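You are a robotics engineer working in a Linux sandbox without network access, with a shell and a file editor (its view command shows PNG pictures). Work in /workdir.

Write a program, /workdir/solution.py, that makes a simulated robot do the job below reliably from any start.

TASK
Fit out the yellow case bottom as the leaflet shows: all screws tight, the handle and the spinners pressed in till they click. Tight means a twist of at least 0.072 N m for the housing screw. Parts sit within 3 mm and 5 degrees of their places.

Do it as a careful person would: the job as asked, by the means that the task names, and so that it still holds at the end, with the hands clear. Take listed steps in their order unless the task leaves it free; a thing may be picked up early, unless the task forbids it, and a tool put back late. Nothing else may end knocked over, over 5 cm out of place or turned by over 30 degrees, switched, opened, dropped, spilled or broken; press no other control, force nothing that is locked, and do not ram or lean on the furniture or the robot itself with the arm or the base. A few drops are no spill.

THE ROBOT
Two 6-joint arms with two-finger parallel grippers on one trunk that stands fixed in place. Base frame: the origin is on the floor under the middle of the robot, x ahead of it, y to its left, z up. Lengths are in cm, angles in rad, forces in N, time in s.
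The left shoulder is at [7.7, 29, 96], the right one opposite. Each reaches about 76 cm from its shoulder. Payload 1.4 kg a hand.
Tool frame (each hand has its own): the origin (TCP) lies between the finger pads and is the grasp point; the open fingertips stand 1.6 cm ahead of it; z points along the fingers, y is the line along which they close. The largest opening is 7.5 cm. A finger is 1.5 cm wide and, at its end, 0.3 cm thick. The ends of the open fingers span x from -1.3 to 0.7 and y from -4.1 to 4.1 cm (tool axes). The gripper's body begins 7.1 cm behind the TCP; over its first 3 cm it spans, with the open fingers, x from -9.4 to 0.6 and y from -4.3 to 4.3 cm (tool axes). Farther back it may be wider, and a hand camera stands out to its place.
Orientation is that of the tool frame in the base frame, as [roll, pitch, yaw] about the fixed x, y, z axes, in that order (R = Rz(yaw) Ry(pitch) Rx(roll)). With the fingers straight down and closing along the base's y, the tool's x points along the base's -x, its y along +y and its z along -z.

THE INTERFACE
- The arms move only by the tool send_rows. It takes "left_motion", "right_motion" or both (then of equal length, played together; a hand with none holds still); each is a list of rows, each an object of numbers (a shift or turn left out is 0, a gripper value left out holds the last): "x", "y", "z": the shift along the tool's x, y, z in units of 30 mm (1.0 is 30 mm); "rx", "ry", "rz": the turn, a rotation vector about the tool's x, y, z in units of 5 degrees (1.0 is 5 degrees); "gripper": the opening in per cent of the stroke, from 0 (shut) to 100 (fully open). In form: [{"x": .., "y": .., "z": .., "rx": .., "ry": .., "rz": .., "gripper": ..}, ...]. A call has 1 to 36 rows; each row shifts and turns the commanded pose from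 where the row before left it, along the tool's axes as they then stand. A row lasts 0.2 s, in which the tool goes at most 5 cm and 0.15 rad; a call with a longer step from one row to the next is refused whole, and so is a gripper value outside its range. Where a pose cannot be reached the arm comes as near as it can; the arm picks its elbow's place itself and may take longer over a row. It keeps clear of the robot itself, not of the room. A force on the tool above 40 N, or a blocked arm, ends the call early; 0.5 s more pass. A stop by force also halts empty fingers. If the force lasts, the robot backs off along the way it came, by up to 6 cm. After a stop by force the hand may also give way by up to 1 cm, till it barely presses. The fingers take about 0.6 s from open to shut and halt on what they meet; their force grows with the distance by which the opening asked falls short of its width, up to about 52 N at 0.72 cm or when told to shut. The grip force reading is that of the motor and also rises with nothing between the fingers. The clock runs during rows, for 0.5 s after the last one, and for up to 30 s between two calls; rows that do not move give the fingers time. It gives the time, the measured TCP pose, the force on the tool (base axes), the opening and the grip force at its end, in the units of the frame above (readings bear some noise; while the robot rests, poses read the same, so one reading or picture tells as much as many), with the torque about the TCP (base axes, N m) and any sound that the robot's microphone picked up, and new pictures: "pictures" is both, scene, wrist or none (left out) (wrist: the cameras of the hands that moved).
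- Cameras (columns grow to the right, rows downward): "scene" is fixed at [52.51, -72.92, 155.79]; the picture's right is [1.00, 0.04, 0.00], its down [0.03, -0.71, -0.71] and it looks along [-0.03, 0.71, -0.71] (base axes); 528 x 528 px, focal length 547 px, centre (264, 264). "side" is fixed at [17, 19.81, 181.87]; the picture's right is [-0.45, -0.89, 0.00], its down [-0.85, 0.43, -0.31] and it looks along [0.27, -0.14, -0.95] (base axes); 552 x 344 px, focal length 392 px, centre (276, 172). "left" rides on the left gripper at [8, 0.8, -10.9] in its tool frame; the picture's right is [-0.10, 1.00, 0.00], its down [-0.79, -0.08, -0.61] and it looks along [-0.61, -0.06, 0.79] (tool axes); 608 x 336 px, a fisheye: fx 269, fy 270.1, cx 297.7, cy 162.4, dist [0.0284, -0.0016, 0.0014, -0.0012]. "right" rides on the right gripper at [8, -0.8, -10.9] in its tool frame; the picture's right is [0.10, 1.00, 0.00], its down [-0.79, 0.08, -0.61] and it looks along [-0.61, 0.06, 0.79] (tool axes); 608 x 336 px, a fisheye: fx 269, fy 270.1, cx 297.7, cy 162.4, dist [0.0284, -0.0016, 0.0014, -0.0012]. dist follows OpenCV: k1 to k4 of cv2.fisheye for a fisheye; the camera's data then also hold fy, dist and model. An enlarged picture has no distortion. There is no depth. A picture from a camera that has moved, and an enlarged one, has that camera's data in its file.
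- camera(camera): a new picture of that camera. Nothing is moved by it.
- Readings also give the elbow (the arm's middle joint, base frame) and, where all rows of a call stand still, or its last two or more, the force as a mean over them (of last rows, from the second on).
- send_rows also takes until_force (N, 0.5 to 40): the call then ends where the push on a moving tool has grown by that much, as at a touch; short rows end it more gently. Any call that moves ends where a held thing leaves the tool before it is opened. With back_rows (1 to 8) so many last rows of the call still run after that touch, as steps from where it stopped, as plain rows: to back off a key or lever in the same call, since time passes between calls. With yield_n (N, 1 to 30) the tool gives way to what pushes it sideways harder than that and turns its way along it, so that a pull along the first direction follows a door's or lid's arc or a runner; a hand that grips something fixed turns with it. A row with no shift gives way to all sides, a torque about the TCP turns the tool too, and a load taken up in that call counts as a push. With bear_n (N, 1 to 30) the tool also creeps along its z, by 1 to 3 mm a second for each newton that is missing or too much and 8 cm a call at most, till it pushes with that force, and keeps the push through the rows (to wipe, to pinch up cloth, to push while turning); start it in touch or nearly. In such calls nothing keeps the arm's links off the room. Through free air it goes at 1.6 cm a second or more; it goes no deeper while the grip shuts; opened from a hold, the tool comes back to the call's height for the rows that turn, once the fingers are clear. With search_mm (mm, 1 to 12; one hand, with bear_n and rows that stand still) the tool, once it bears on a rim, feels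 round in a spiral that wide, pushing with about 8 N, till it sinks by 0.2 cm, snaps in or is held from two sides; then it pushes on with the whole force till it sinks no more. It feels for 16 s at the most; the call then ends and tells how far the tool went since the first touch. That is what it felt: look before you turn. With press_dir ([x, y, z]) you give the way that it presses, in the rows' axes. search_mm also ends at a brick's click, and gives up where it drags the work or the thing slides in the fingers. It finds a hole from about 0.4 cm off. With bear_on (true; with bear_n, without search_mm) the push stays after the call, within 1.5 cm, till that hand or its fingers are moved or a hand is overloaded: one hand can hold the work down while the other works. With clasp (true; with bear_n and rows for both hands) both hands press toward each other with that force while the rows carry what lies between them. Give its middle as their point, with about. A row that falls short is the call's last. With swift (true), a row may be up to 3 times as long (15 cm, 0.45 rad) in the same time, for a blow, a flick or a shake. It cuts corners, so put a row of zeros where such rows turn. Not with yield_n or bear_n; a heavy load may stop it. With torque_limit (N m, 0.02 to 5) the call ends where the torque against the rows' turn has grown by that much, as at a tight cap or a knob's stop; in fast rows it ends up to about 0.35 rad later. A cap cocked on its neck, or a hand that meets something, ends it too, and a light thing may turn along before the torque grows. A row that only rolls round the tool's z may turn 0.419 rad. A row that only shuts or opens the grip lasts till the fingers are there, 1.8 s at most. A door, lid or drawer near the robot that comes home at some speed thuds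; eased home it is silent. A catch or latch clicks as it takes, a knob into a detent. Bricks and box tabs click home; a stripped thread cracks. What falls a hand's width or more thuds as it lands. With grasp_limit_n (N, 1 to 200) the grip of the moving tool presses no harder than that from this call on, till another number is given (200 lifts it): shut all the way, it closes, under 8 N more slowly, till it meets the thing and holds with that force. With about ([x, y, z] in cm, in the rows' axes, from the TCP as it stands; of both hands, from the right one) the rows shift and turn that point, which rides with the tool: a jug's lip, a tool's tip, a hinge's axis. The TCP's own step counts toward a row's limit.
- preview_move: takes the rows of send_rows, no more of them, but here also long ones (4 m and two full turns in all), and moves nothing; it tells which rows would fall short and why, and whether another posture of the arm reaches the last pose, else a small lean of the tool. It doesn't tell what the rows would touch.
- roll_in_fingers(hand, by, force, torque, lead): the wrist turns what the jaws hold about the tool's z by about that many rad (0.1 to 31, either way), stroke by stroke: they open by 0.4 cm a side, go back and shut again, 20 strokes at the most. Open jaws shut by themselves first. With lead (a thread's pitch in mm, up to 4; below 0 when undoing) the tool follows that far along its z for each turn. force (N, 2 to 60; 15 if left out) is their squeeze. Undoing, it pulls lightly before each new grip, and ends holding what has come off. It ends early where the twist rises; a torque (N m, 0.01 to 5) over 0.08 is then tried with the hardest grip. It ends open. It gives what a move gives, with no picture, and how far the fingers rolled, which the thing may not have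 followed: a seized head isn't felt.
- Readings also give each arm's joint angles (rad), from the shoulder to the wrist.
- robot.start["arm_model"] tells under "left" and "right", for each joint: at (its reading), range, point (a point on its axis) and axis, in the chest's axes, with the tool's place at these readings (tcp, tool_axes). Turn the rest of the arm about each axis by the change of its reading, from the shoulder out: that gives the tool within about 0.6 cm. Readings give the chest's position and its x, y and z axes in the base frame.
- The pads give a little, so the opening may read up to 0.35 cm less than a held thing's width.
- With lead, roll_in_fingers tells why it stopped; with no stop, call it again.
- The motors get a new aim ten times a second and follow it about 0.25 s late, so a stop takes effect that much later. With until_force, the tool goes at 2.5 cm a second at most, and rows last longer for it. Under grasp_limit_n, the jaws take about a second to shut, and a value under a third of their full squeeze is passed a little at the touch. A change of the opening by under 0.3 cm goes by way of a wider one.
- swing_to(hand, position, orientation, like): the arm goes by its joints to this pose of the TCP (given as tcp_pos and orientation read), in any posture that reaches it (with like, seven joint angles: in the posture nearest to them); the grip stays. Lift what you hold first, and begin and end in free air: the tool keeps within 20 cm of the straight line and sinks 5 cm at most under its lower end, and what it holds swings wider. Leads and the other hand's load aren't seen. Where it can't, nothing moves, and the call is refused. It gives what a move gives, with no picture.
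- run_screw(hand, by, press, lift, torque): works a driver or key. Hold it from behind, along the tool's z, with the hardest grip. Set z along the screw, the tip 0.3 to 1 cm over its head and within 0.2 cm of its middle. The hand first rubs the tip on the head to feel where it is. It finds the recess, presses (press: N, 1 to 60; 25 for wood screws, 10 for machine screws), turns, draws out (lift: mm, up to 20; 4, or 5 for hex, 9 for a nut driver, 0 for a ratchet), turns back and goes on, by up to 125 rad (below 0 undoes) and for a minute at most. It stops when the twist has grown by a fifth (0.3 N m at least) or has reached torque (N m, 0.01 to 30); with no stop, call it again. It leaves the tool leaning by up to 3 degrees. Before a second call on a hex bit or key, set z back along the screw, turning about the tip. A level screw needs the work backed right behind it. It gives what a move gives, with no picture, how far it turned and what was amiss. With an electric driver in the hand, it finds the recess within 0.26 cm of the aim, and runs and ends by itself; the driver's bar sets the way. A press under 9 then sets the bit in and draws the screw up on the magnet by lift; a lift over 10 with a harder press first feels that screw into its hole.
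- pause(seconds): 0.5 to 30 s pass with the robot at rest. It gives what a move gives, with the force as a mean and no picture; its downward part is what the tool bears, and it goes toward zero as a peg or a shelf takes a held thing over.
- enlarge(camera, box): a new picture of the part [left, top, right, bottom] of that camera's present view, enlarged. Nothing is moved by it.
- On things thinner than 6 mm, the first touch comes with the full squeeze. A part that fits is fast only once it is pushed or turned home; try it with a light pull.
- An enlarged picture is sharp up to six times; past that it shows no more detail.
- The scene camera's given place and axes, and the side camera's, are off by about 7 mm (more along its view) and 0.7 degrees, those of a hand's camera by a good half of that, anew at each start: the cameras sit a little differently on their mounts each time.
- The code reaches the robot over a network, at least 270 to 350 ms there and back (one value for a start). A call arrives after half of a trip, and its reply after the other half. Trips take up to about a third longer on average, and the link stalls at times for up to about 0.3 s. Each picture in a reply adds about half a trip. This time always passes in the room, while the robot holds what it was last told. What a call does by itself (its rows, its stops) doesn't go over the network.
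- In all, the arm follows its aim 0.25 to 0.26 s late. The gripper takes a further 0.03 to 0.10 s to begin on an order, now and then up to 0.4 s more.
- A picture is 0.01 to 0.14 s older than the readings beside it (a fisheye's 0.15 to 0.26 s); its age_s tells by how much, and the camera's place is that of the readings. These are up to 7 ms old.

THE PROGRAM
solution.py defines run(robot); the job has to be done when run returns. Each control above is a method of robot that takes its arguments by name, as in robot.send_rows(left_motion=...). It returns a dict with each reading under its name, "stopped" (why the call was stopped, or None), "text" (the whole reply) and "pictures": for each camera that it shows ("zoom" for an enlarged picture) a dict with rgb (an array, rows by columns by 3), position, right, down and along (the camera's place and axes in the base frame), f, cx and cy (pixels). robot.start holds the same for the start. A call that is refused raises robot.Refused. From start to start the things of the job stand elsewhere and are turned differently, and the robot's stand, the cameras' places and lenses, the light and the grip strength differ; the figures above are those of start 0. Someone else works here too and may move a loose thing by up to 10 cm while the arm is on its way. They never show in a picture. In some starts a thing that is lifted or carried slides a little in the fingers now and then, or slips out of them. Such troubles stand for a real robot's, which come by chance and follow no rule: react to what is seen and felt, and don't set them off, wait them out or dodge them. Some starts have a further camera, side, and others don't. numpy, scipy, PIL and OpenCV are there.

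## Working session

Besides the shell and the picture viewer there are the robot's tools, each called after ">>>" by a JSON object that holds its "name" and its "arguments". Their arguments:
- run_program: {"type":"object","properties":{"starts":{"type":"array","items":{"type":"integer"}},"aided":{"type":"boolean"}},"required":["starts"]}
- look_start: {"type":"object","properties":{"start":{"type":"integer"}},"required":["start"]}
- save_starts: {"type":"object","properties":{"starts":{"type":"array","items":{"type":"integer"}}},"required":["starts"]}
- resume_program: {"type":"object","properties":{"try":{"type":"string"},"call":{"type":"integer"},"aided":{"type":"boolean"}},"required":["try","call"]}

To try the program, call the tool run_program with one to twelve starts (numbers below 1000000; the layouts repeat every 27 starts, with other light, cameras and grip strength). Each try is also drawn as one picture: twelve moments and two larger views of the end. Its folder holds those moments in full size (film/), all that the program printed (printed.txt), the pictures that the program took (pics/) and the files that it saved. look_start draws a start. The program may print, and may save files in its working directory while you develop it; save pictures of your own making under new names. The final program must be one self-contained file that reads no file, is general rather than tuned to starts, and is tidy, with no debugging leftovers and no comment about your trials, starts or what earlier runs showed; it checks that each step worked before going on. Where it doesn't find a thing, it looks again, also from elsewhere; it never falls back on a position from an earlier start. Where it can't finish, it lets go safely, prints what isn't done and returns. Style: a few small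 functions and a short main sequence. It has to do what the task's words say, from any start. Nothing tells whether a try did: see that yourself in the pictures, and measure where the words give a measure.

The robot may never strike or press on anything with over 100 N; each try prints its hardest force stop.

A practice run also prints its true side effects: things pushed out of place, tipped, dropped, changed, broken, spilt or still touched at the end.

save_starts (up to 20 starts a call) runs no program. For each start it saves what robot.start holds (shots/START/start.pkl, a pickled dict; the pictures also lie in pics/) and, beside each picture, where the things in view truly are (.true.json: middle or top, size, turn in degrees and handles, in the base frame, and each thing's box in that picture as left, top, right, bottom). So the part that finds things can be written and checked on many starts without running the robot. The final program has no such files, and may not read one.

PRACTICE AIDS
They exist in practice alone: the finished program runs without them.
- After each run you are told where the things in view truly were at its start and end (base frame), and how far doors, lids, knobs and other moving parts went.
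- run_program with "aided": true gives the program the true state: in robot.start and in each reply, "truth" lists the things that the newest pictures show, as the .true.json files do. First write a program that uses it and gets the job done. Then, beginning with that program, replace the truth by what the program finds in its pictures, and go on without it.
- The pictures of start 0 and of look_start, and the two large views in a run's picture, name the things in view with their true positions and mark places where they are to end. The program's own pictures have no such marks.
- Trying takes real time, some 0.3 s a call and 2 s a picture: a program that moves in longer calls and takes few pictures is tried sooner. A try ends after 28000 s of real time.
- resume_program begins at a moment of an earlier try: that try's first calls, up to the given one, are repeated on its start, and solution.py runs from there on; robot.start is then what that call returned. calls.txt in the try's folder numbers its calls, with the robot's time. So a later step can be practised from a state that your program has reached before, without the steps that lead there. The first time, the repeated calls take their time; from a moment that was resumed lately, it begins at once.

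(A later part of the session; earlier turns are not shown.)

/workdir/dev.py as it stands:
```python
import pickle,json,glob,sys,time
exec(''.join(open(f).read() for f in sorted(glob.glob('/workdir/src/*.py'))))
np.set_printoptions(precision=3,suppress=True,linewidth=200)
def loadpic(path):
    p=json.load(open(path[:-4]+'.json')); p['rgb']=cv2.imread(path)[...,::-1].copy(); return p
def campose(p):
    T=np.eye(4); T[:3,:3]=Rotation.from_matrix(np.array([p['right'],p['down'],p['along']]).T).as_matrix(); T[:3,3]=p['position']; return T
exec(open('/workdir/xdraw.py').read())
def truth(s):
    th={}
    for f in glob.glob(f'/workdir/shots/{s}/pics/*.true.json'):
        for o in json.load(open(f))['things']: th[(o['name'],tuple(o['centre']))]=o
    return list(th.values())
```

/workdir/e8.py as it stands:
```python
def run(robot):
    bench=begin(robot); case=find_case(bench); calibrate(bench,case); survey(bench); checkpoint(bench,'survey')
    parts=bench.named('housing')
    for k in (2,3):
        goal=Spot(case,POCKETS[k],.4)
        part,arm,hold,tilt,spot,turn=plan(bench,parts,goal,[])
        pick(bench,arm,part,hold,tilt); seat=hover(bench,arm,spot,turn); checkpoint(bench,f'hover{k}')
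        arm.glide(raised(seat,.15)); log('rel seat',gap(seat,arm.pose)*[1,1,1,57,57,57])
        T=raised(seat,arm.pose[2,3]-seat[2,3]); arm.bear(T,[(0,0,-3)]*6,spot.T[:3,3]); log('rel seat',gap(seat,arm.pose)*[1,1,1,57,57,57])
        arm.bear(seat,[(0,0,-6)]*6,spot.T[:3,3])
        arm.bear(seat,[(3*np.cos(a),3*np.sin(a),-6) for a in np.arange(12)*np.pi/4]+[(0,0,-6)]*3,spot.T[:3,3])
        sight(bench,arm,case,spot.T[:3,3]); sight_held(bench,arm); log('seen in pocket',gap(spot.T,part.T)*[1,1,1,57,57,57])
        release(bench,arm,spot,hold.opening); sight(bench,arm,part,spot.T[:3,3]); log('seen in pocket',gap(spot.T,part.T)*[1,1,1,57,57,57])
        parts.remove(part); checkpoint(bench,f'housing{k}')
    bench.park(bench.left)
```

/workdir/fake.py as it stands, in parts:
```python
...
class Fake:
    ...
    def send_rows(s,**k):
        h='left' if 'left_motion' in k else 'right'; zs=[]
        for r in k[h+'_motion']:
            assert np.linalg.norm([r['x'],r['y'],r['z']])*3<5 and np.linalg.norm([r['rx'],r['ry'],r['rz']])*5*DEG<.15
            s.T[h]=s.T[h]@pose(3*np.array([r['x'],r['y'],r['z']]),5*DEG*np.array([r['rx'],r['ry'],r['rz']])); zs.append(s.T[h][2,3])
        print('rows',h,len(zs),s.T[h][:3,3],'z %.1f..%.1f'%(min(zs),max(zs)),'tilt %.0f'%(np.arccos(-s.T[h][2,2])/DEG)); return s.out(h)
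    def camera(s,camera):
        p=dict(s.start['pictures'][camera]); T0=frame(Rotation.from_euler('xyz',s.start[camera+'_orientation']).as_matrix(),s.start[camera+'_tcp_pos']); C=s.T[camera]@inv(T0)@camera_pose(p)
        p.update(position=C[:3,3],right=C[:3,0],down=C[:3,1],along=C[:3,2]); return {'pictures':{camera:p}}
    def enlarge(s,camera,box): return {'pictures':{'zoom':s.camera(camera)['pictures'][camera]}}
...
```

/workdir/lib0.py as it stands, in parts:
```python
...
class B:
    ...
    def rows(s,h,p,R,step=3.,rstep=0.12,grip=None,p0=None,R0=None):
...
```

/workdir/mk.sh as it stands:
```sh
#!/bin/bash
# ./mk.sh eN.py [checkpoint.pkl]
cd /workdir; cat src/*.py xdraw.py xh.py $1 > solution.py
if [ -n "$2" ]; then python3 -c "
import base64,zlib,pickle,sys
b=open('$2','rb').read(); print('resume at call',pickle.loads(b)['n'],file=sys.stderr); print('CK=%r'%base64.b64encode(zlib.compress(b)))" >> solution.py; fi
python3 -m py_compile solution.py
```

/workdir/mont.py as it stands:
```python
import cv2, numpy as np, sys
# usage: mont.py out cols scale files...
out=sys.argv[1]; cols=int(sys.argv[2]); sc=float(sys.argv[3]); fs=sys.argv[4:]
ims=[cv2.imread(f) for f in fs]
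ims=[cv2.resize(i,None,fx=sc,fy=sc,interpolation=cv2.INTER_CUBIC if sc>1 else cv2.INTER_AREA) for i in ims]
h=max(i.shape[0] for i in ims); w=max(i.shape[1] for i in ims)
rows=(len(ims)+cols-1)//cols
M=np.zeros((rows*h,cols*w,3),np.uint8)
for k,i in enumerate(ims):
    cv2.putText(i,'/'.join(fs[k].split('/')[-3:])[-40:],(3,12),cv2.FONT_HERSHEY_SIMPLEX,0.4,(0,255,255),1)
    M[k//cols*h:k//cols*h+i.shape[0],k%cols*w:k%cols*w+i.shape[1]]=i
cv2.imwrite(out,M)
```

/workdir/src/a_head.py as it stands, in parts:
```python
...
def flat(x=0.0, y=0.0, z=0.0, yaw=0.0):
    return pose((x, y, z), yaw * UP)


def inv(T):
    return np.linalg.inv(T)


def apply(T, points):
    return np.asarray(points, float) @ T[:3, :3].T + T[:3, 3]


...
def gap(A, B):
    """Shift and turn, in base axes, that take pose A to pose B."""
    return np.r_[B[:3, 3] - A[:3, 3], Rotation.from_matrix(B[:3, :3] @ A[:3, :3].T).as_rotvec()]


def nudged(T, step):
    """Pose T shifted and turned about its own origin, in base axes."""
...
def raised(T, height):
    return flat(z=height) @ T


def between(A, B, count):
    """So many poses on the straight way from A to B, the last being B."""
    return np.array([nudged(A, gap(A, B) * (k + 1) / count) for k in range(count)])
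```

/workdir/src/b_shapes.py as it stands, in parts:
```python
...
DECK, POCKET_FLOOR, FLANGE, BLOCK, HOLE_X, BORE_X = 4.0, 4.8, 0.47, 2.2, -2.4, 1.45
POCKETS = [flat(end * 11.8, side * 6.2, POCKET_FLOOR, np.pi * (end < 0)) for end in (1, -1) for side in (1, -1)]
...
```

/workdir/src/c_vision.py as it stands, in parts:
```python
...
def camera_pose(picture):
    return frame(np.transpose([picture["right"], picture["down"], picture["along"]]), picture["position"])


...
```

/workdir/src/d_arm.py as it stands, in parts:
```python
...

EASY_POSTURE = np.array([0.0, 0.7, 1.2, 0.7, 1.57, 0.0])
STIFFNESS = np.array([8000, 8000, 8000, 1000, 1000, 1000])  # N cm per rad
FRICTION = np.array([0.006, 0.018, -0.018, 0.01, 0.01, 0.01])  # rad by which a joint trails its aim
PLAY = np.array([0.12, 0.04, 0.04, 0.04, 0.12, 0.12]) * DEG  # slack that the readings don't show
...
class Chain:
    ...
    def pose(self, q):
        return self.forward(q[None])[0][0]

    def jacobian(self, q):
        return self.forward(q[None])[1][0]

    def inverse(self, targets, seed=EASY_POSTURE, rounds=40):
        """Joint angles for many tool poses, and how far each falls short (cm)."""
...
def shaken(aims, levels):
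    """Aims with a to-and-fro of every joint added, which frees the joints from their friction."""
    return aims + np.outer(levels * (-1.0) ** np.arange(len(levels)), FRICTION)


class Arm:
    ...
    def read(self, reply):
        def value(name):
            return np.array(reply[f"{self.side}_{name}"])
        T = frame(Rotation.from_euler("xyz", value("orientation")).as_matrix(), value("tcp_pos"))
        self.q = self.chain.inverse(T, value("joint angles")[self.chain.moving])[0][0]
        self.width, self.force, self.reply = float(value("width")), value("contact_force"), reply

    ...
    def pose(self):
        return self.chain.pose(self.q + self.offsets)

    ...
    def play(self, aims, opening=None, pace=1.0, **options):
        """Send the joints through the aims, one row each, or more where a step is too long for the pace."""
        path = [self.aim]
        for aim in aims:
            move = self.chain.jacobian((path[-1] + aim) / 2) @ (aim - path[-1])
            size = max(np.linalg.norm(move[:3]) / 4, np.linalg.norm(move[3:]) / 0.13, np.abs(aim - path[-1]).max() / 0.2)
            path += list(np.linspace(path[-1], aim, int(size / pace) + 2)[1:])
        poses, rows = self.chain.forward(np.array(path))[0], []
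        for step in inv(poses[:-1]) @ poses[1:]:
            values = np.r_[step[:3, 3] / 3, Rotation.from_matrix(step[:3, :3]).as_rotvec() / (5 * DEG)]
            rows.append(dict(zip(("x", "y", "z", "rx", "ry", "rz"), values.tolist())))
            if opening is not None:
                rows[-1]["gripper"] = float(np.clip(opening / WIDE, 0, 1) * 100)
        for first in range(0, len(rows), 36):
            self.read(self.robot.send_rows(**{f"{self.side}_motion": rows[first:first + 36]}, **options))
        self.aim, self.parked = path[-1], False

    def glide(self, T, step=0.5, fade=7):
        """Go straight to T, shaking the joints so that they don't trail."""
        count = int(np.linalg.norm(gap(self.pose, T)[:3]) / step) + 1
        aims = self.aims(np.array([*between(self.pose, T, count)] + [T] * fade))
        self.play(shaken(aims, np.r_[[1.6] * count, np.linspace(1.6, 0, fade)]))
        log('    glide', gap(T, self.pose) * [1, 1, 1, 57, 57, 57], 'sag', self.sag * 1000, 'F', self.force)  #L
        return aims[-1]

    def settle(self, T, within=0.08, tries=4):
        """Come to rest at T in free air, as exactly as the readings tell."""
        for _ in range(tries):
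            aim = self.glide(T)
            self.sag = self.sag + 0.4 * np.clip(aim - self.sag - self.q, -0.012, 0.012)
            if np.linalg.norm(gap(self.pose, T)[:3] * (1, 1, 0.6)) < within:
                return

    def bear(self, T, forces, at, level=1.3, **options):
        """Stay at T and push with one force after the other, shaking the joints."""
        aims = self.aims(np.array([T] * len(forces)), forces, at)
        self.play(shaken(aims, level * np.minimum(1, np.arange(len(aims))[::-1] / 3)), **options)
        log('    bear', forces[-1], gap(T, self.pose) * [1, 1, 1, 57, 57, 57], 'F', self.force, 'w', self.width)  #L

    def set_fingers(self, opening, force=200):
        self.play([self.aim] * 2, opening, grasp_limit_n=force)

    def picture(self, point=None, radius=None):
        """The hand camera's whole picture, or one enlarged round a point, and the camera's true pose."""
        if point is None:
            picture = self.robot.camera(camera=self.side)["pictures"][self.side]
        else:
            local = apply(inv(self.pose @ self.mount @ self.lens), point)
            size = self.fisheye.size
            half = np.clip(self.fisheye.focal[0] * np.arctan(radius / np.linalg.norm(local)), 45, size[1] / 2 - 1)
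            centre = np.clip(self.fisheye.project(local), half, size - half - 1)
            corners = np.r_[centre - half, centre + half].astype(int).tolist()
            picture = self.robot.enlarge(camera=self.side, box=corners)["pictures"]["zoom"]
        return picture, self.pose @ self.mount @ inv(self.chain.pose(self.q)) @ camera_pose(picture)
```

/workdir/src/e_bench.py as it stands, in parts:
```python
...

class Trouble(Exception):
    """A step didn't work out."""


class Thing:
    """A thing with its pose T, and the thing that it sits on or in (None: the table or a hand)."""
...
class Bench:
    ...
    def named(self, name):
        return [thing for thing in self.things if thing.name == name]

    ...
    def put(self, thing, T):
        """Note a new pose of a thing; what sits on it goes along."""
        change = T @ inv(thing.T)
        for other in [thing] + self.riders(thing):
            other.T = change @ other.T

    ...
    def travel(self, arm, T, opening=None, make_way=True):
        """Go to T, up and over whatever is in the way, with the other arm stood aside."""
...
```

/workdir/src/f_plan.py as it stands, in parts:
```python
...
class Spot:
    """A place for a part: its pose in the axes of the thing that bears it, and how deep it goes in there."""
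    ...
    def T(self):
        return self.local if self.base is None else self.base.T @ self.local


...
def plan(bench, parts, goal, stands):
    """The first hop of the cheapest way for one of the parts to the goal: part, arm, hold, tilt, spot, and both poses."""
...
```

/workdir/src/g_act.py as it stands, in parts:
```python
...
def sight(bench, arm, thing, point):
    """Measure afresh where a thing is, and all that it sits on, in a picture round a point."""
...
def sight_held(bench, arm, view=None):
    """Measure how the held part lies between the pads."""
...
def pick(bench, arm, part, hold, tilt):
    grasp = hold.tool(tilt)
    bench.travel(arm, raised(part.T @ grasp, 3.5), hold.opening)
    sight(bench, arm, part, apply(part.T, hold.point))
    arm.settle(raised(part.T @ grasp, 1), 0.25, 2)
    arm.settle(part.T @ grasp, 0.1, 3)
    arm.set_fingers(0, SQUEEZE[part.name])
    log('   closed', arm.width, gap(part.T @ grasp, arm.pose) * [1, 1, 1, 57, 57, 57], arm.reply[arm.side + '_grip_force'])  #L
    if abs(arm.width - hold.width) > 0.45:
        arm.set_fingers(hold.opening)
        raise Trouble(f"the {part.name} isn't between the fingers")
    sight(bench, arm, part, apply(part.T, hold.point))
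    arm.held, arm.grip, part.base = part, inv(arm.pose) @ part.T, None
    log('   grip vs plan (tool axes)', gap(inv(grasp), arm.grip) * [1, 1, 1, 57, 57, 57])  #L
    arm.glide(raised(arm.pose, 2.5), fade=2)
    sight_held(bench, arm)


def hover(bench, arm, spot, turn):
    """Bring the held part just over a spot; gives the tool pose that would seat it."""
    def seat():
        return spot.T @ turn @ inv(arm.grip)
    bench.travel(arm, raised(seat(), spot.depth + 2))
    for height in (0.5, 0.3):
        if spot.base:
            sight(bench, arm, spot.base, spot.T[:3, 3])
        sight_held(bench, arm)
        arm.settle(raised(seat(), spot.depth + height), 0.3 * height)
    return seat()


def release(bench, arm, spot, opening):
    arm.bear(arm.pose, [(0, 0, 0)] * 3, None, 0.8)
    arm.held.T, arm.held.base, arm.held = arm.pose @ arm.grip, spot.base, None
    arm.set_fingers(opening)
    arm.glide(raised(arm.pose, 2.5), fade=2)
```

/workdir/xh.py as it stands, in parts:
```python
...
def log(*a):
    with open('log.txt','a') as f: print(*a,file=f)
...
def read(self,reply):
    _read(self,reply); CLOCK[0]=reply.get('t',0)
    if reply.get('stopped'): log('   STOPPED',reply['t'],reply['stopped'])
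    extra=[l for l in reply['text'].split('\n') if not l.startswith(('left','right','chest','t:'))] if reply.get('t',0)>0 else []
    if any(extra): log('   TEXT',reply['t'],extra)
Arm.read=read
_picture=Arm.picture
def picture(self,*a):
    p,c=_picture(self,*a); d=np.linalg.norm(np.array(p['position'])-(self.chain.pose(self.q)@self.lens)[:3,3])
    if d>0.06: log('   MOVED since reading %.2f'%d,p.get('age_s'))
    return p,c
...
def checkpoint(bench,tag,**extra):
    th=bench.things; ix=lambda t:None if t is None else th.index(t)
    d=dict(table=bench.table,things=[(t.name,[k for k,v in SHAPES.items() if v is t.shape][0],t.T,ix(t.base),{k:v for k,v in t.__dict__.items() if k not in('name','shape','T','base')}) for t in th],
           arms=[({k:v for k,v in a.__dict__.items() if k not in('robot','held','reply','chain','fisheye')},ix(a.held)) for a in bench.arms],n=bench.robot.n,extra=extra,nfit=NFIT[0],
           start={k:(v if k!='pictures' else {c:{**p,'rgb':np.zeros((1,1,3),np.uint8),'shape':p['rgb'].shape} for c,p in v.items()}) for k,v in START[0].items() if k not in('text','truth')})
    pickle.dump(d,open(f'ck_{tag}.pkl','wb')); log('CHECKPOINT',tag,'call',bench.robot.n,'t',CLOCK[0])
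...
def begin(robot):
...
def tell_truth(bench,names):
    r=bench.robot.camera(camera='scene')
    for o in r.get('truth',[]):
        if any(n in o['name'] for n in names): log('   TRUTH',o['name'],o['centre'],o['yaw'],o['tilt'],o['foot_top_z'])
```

```bash
cd /workdir
python3 - <<'EOF'
s=open('src/d_arm.py').read()
s=s.replace("FRICTION = np.array([0.006, 0.018, -0.018, 0.01, 0.01, 0.01])  # rad by which a joint trails its aim",
"FRICTION = np.array([0.007, 0.024, 0.012, 0.009, 0.008, 0.007])  # rad by which a joint trails its aim\nSHAKE = np.array([0.007, 0.03, -0.025, -0.012, 0.009, 0.008])")
s=s.replace("np.arange(len(levels)), FRICTION)","np.arange(len(levels))[::-1], SHAKE)")
old=s[s.index('        for first in range(0, len(rows), 36)'):s.index('    def set_fingers')]
new='''        self.aim, self.parked = path[-1], False
        for first in range(0, len(rows), 36):
            self.read(self.robot.send_rows(**{f"{self.side}_motion": rows[first:first + 36]}, **options))
            if self.reply["stopped"]:
                self.aim = self.q
                raise Trouble(self.reply["stopped"])

    def glide(self, T):
        """Go to T, shaking the joints less and less so that they end in the middle of their friction."""
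        count = int(np.linalg.norm(gap(self.pose, T)[:3]) / 0.6)
        aims = self.aims(np.array([*between(self.pose, T, count + 1)] + [T] * 10))
        self.play(shaken(aims, np.r_[[1.6] * count, np.linspace(2, 0.5, 10), 0]))
        self.sag = self.sag + 0.35 * np.clip(aims[-1] - self.sag - self.q, -0.015, 0.015)
        log('    glide', gap(T, self.pose) * [1, 1, 1, 57, 57, 57], 'sag', (self.sag * 1000).round(), 'F', self.force)  #L

    def settle(self, T, within, weights=np.eye(3), tries=4):
        """Come to rest at T in free air, as exactly as the readings tell."""
        for _ in range(tries):
            self.glide(T)
            if np.linalg.norm(weights @ gap(self.pose, T)[:3]) < within:
                return

    def shift(self, T, pace=0.5):
        """Go straight to T, with the joints' friction allowed for."""
        aims = self.aims(between(self.pose, T, 3))
        way = aims[-1] - self.sag - self.q
        self.play([*(aims + FRICTION * np.tanh(way / 0.004)), aims[-1] + FRICTION * np.tanh(way / 0.004), aims[-1]], pace=pace)
        log('    shift', gap(T, self.pose) * [1, 1, 1, 57, 57, 57], 'F', self.force)  #L

    def fall_line(self):
        """The tool's motion per cm of sinking when the shoulder alone turns, and that turn."""
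        rates = self.chain.jacobian(self.q)[:3, 1]
        return rates / -rates[2], np.eye(6)[1] / -rates[2]

    def sink(self, depth, at):
        """Lower the tool by the shoulder alone, which keeps it on a known line, to a light touch."""
        start, turn, before = self.aims(self.pose, (0, 0, -0.5), at)[0], self.fall_line()[1], self.pose
        self.play([start + np.sign(turn) * FRICTION + turn * depth * k for k in (0, 0.25, 0.5, 0.75, 1, 1)])
        log('    sink %.2f' % depth, gap(before, self.pose) * [1, 1, 1, 57, 57, 57], 'F', self.force)  #L

    def bear(self, T, forces, at, level=1.0, **options):
        """Stay at T and push with one force after the other, shaking the joints."""
        aims = self.aims(np.array([T] * len(forces)), forces, at)
        self.play(shaken(aims, level * np.minimum(1, np.arange(len(aims))[::-1] / 3)), **options)
        log('    bear', forces[-1], gap(T, self.pose) * [1, 1, 1, 57, 57, 57], 'F', self.force, 'w', self.width)  #L

'''
s=s.replace(old,new)
s=s.replace('''        return picture, self.pose @ self.mount @ inv(self.chain.pose(self.q)) @ camera_pose(picture)''',
'''        read, crept = self.chain.pose(self.q), np.array(picture["position"]) - apply(self.chain.pose(self.q), self.lens[:3, 3])
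        self.q = self.chain.inverse(nudged(read, np.r_[crept, 0, 0, 0]), self.q)[0][0]
        return picture, self.pose @ self.mount @ inv(self.chain.pose(self.q)) @ camera_pose(picture)''')
s=s.replace('''EASY_POSTURE =''','''class Trouble(Exception):
    """A step didn't work out."""


EASY_POSTURE =''',1)
open('src/d_arm.py','w').write(s)
s=open('src/e_bench.py').read()
s=s.replace('''class Trouble(Exception):
    """A step didn't work out."""


''','')
open('src/e_bench.py','w').write(s)
s=open('src/g_act.py').read()
s=s.replace('''    arm.settle(raised(part.T @ grasp, 1), 0.25, 2)
    arm.settle(part.T @ grasp, 0.1, 3)
''','''    arm.glide(raised(part.T @ grasp, 1))
    sight(bench, arm, part, apply(part.T, hold.point))
    arm.settle(part.T @ grasp, 0.12)
''').replace("arm.glide(raised(arm.pose, 2.5), fade=2)","arm.shift(raised(arm.pose, 2.5))")
old=s[s.index('def hover'):s.index('def release')]
new='''def hover(bench, arm, spot, turn):
    """Bring the held part over a spot and measure both; gives the tool pose that would seat it."""
    def seat():
        return spot.T @ turn @ inv(arm.grip)
    bench.travel(arm, raised(seat(), spot.depth + 2))
    arm.glide(raised(seat(), spot.depth + 1))
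    if spot.base:
        sight(bench, arm, spot.base, spot.T[:3, 3])
    sight_held(bench, arm)
    return seat()


def peck(arm, T, at, within, beyond):
    """From just above, come down on T and a little beyond, if nothing is in the way."""
    line = arm.fall_line()[0]
    arm.settle(nudged(T, np.r_[-0.5 * line, 0, 0, 0]), within, np.c_[np.eye(2), line[:2]])
    arm.sink(arm.pose[2, 3] - T[2, 3] + beyond, at)


'''
s=s.replace(old,new)
open('src/g_act.py','w').write(s)
s=open('xh.py').read()
s=s.replace("p,c=_picture(self,*a); d=np.linalg.norm(np.array(p['position'])-(self.chain.pose(self.q)@self.lens)[:3,3])","P=self.pose; p,c=_picture(self,*a); d=np.linalg.norm(gap(P,self.pose)[:3])").replace("d>0.06","d>0.1")
s=s.replace("if any(extra): log","if any(extra) and not reply.get('stopped'): log")
open('xh.py','w').write(s)
EOF
cat > e10.py <<'EOF'
DD=np.array([1,1,1,57,57,57])
def snap(bench,arm,pt,r,name):
    p,c=arm.picture(pt,r); cv2.imwrite(name+'.png',p['rgb'][::-1,::-1,::-1]); pickle.dump((p,c,arm.pose,arm.width),open(name+'.pkl','wb'))
def run(robot):
    bench=begin(robot); case=bench.named('case')[0]; bench.left.sag*=0
    h=min([t for t in bench.named('housing') if t.base],key=lambda t:t.T[0,3]); bench.put(h,case.T@POCKETS[3])
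    goal=Spot(h,flat(HOLE_X,0,1.15),FLANGE)
    part,arm,hold,tilt,spot,turn=plan(bench,bench.named('screw'),goal,[])
    pick(bench,arm,part,hold,tilt); snap(bench,arm,part.T[:3,3],2,'s_lift'); checkpoint(bench,'picked')
    seat=hover(bench,arm,spot,turn); snap(bench,arm,part.T[:3,3],2.5,'s_hover'); checkpoint(bench,'hover')
    for k in range(3):
        peck(arm,raised(seat,FLANGE),spot.T[:3,3],0.06,0.5); log('rel seat',gap(seat,arm.pose)*DD); snap(bench,arm,spot.T[:3,3],2,f's_peck{k}')
        arm.bear(arm.pose,[(0,0,-3)]*6,spot.T[:3,3],0.7); log('rel seat',gap(seat,arm.pose)*DD); snap(bench,arm,spot.T[:3,3],2,f's_bear{k}'); checkpoint(bench,f'peck{k}')
        if k<2: arm.shift(raised(arm.pose,1.2)); sight_held(bench,arm)
    tell_truth(bench,['screw'])
EOF
./mk.sh e10.py runs/013_start13/ck_housing3.pkl
```

```text
resume at call 109
```

>>> {"name": "resume_program", "arguments": {"try": "013_start13", "call": 109, "aided": true}}

```text
start 13: the program crashed; ended at 286 s after 27 calls; force stops 0; side effects: none; picture: runs/018_start13/film.png
truly, at the start (base frame, cm): case bottom middle [55.7, 1.4, 76.6], turned -92.0 degrees; swivel bush middle [46.6, -19.5, 75.2], turned -88.0 degrees; swivel bush middle [46.7, -23.5, 75.2], turned -88.0 degrees; wheel housing middle [54.9, 27.5, 75.1], turned -84.0 degrees; wheel housing middle [49.3, 38.5, 75.1], turned 126.0 degrees; swivel bush middle [46.8, -27.5, 75.2], turned -88.0 degrees; wheel housing middle [67.1, 28.6, 75.1], turned -89.0 degrees; swivel bush middle [46.9, -31.5, 75.2], turned -88.0 degrees; wheel housing middle [68.3, 37.8, 75.1], turned 92.0 degrees; housing screw middle [38.4, -20.9, 75.2], turned -97.0 degrees; twin spinner middle [56.6, -21.9, 78.3], turned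 -112.0 degrees; housing screw middle [37.9, -24.9, 75.2], turned -97.0 degrees; twin spinner middle [53.3, -30.3, 78.3], turned -112.0 degrees; housing screw middle [37.5, -28.8, 75.2], turned -97.0 degrees; twin spinner middle [65.0, -25.3, 78.3], turned -112.0 degrees; housing screw middle [37.0, -32.8, 75.2], turned -97.0 degrees
truly, at the end (base frame, cm): case bottom middle [55.4, 1.5, 76.6], turned -92.0 degrees; swivel bush middle [46.6, -19.5, 75.2], turned -88.0 degrees; swivel bush middle [46.7, -23.5, 75.2], turned -88.0 degrees; wheel housing middle [54.9, 27.5, 75.1], turned -84.0 degrees; wheel housing middle [62.0, 13.2, 79.9], turned 88.0 degrees; swivel bush middle [46.8, -27.5, 75.2], turned -88.0 degrees; wheel housing middle [67.1, 28.6, 75.1], turned -89.0 degrees; swivel bush middle [46.9, -31.5, 75.2], turned -88.0 degrees; wheel housing middle [49.6, 13.5, 79.9], turned 88.0 degrees; housing screw middle [50.1, 11.7, 79.6], turned -73.0 degrees; twin spinner middle [56.6, -21.9, 78.3], turned -112.0 degrees; housing screw middle [37.8, -24.7, 75.2], turned -96.0 degrees; twin spinner middle [53.3, -30.3, 78.3], turned -112.0 degrees; housing screw middle [37.4, -28.7, 75.2], turned -96.0 degrees; twin spinner middle [65.0, -25.3, 78.3], turned -112.0 degrees; housing screw middle [37.0, -32.7, 75.2], turned -95.0 degrees
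Traceback (most recent call last):
  File "solution.py", line 1119, in run
    peck(arm,raised(seat,FLANGE),spot.T[:3,3],0.06,0.5); log('rel seat',gap(seat,arm.pose)*DD); snap(bench,arm,spot.T[:3,3],2,f's_peck{k}')
    ~~~~^^^^^^^^^^^^^^^^^^^^^^^^^^^^^^^^^^^^^^^^^^^^^^^
  File "solution.py", line 1028, in peck
    arm.settle(nudged(T, np.r_[-0.5 * line, 0, 0, 0]), within, np.c_[np.eye(2), line[:2]])
    ~~~~~~~~~~^^^^^^^^^^^^^^^^^^^^^^^^^^^^^^^^^^^^^^^^^^^^^^^^^^^^^^^^^^^^^^^^^^^^^^^^^^^^
  File "solution.py", line 585, in settle
    self.glide(T)
    ~~~~~~~~~~^^^
  File "solution.py", line 578, in glide
    self.play(shaken(aims, np.r_[[1.6] * count, np.linspace(2, 0.5, 10), 0]))
    ~~~~~~~~~^^^^^^^^^^^^^^^^^^^^^^^^^^^^^^^^^^^^^^^^^^^^^^^^^^^^^^^^^^^^^^^^
  File "solution.py", line 572, in play
    raise Trouble(self.reply["stopped"])
<run_path>.Trouble: stopped in row 8 (left hand): the held thing left the tool; the commanded pose is now the measured one
```

```bash
cd /workdir && cat runs/018_start13/log.txt | cut -c1-170; cd runs/018_start13; ls; python3 ../../mont.py ../../pics/m.png 4 0.8 fit037.jpg fit038.jpg fit040.jpg fit042.jpg fit043.jpg fit044.jpg fit045.jpg s_hover.png
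```

```text
plan screw [ 39.17 -20.29  75.37] -> [50.09 12.37 79.91] goal left tilt 29.999999999999996 headings -54.523519115236724 -70.23731138355812 cost 1.67
   fit037 x t=241 m=0.69 d [ 0.44 -0.34  0.31 -0.36 -0.56 -0.35] sd [0.01 0.04 0.02] 0.2s
   fit038 SCREW t=241 m=0.66 d [ 0.05  0.22 -0.01 -0.01 -0.01 -0.03] sd [0.02 0.03 0.03] 0.1s
    glide [-0.19  0.07 -0.01  0.22  0.32 -0.01] sag [-0.  1. -1. -2.  1. -1.] F [-1.8  2.2 -1.4]
   fit039 x t=246 m=0.63 d [ 0.1  -0.45  0.28  0.3  -0.62  0.6 ] sd [0.02 0.05 0.02] 0.2s
   fit040 SCREW t=246 m=0.56 d [ 0.08  0.43 -0.03  0.   -0.01 -0.06] sd [0.02 0.04 0.03] 0.1s
    glide [ 0.08  0.    0.04 -0.39 -0.18  0.13] sag [ 0.  4. -6.  3.  1. -1.] F [-0.9  1.8  0.4]
   closed 0.79 [ 0.09  0.13  0.24 -0.22  0.07  0.18] 34.5
   fit041 x t=253 m=0.63 d [-0.16  0.09  0.34  0.15 -0.73  0.2 ] sd [0.02 0.05 0.02] 0.2s
   fit042 SCREW t=253 m=0.44 d [ 0.21 -0.14  0.03 -0.01  0.01 -0.02] sd [0.03 0.04 0.03] 0.5s
   grip vs plan (tool axes) [-0.01 -0.12  0.22 -0.14 -0.06  0.09]
    shift [ 0.14  0.09  0.09 -0.15  0.01  0.06] F [-1.8  2.6  0. ]
   MOVED since reading 0.13 0.202
   fit043 SCREW t=257 m=0.27 d [-0.04  0.   -0.07  1.07  0.68 -0.01] sd [0.05 0.09 0.06] 0.5s
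    held screw change in tool [ 0.06 -0.03  0.04 -0.06  1.26  0.05] w 0.79
CHECKPOINT picked call 122 t 257.0
    glide [-0.09  0.03 -0.1   0.    0.44 -0.03] sag [ 0.  3. -5.  0.  2. -1.] F [-1.4  0.4  0.3]
   MOVED since reading 0.11 0.191
   fit044 CASE t=267 m=0.70 d [-0.14  0.16  0.07  0.16 -0.13  0.2 ] sd [0.01 0.02 0.01] 0.3s
   fit045 HOUSING t=267 m=0.57 d [ 0.06 -0.02 -0.05  0.08  0.12  0.03] sd [0.01 0.02 0.01] 0.1s
   fit046 SCREW t=267 m=0.29 d [-0.02 -0.02 -0.02  0.97  0.3  -0.02] sd [0.03 0.11 0.06] 0.5s
    held screw change in tool [-0.   -0.03  0.02 -0.03  1.01  0.03] w 0.79
CHECKPOINT hover call 127 t 266.8
    glide [-0.1   0.07 -0.23  0.07  0.33  0.06] sag [ 1.  1. -5.  0.  2. -1.] F [-0.3  0.2 -0.2]
    glide [-0.03 -0.01 -0.06  0.06  0.37 -0.14] sag [ 1. -1. -2. -3.  2. -0.] F [-0.6  1.2  0.8]
    sink 0.94 [-0.18  0.13 -0.68  0.27  0.89  0.02] F [-1.3  0.9  3.9]
rel seat [-0.07  0.07  0.23  0.33  1.27 -0.12]
    bear (0, 0, -3) [-0.02 -0.02  0.02  0.07  0.13 -0.06] F [0.7 0.4 3. ] w 0.78
rel seat [-0.05  0.08  0.26  0.4   1.4  -0.17]
CHECKPOINT peck0 call 133 t 280.0
    shift [ 0.3  -0.04  0.3  -0.29 -0.69  0.03] F [1.4 1.  0.5]
   fit047 SCREW t=282 m=0.26 d [-0.01  0.   -0.04  1.11  0.36 -0.02] sd [0.03 0.11 0.06] 0.7s
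    held screw change in tool [ 0.03 -0.01  0.03 -0.03  1.16  0.02] w 0.78
   STOPPED 286.0 stopped in row 8 (left hand): the held thing left the tool; the commanded pose is now the measured one
calls.txt
ck_hover.pkl
ck_peck0.pkl
ck_picked.pkl
film
film.png
fit037.jpg
fit038.jpg
fit039.jpg
fit040.jpg
fit041.jpg
fit042.jpg
fit043.jpg
fit044.jpg
fit045.jpg
fit046.jpg
fit047.jpg
log.txt
pics
printed.txt
s_bear0.pkl
s_bear0.png
s_hover.pkl
s_hover.png
s_lift.pkl
s_lift.png
s_peck0.pkl
s_peck0.png
solution.py
```

View /workdir/pics/m.png

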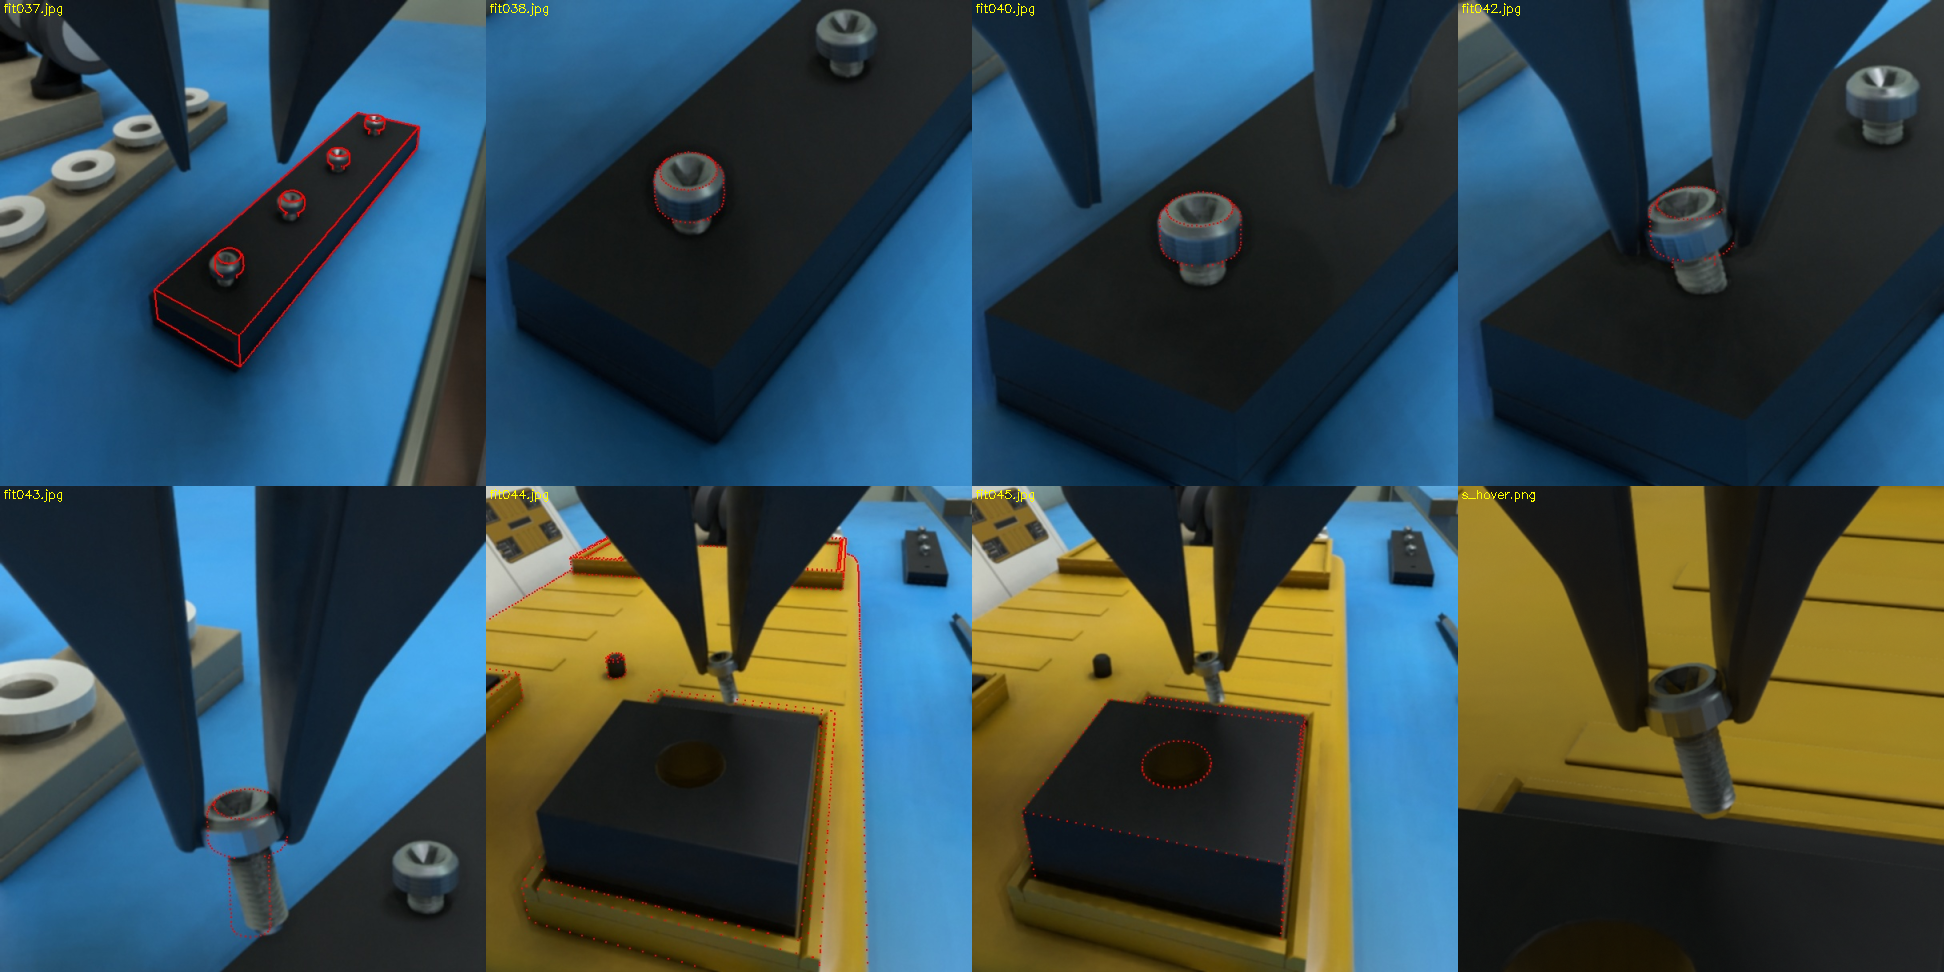

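```bash
cd /workdir && cat geo.py | head -60; ls runs/018_start13/pics; cd runs/018_start13; python3 ../../mont.py ../../pics/m.png 2 1.6 fit037.jpg fit039.jpg
```

```text
from dev import *
exec(open('/workdir/models0.py').read())
from scipy.spatial import cKDTree
TABLE=(Shape([(box((30,110),(-70,120),(70,74)),BLUE)],50),np.eye(4))
def handpose(p,h):
    # nominal hand pose from the picture's camera
    return campose(p)@inv(MOUNT[h])
def mounts():
    M={}
    for h in('left','right'):
        st=pickle.load(open('/workdir/shots/0/start.pkl','rb'))
        T=np.eye(4); T[:3,:3]=Rotation.from_euler('xyz',st[h+'_orientation']).as_matrix(); T[:3,3]=st[h+'_tcp_pos']
        M[h]=inv(T)@campose(st['pictures'][h])
    return M
MOUNT=mounts()
def refine(build,g,free,obs,iters=4,reach=(4,3,2,2),prior=0.3):
    """obs: list of [view,T,prior,spread]"""
    g=dict(g); g0=dict(g)
    for it in range(iters):
        sh=Shape(build(g),0.2); alt=[]
        for k in free:
            s2=Shape(build({**g,k:g[k]+0.01}),0.05); alt.append((s2,cKDTree(np.r_[np.c_[s2.points,s2.tangents],np.c_[s2.points,-s2.tangents]])))
        tree=cKDTree(sh.points); n=len(free); Hs=np.eye(n)/prior**2; gs=Hs@np.array([g0[k]-g[k] for k in free]); ms=[]
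        for ob in obs:
            v,T,pr,S=ob; T,m,_=fit([v],sh,pr,S,start=T); ob[1]=T; ms.append(m)
            o=Outline(v,sh,T,2500); pix,rates=o.motion(T); r=reach[min(it,len(reach)-1)]; off,clear=o.offsets(pix,r)
            tan=sh.tangents[tree.query(o.points)[1]]; B=[]
            for s2,tr in alt:
                j=tr.query(np.c_[o.points,tan])[1]%len(s2.points); d=s2.points[j]-o.points; d-=np.sum(d*s2.tangents[j],1)[:,None]*s2.tangents[j]
                d[np.linalg.norm(d,axis=1)>0.03]=0
                B.append(np.sum((v.project(apply(T,o.points+d))-pix)*o.across,1)/0.01)
            B=np.array(B).T; A=np.sum(rates*o.across,2).T; w=clear/(1+(off/(0.7*r))**2)**2
            Haa=np.linalg.inv(S@S.T)+A.T@(w[:,None]*A); Hab=A.T@(w[:,None]*B); ga=np.linalg.inv(S@S.T)@gap(T,pr)+A.T@(w*off)
            Hs+=B.T@(w[:,None]*B)-Hab.T@np.linalg.solve(Haa,Hab); gs+=B.T@(w*off)-Hab.T@np.linalg.solve(Haa,ga)
        d=np.linalg.solve(Hs,gs)
        for k,x in zip(free,d): g[k]+=x
    print({k:round(float(g[k]),3) for k in free},'match',np.round(ms,2))
    return g
def getview(run,n,h=None,width=7.5,extra=()):
    p=loadpic(f'/workdir/runs/{run}/pics/{n}.png'); oth=[TABLE]+list(extra)
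    if h: oth.append((Shape(finger_solids(F,width/2),50),handpose(p,h)))
    return View(p,campose(p),oth)
138_zoom.json
138_zoom.png
140_zoom.json
140_zoom.png
141_zoom.json
141_zoom.png
143_zoom.json
143_zoom.png
144_zoom.json
144_zoom.png
148_zoom.json
148_zoom.png
149_zoom.json
149_zoom.png
151_zoom.json
151_zoom.png
152_zoom.json
152_zoom.png
156_zoom.json
156_zoom.png
157_zoom.json
157_zoom.png
158_zoom.json
158_zoom.png
162_zoom.json
162_zoom.png
164_zoom.json
164_zoom.png
167_zoom.json
167_zoom.png
```

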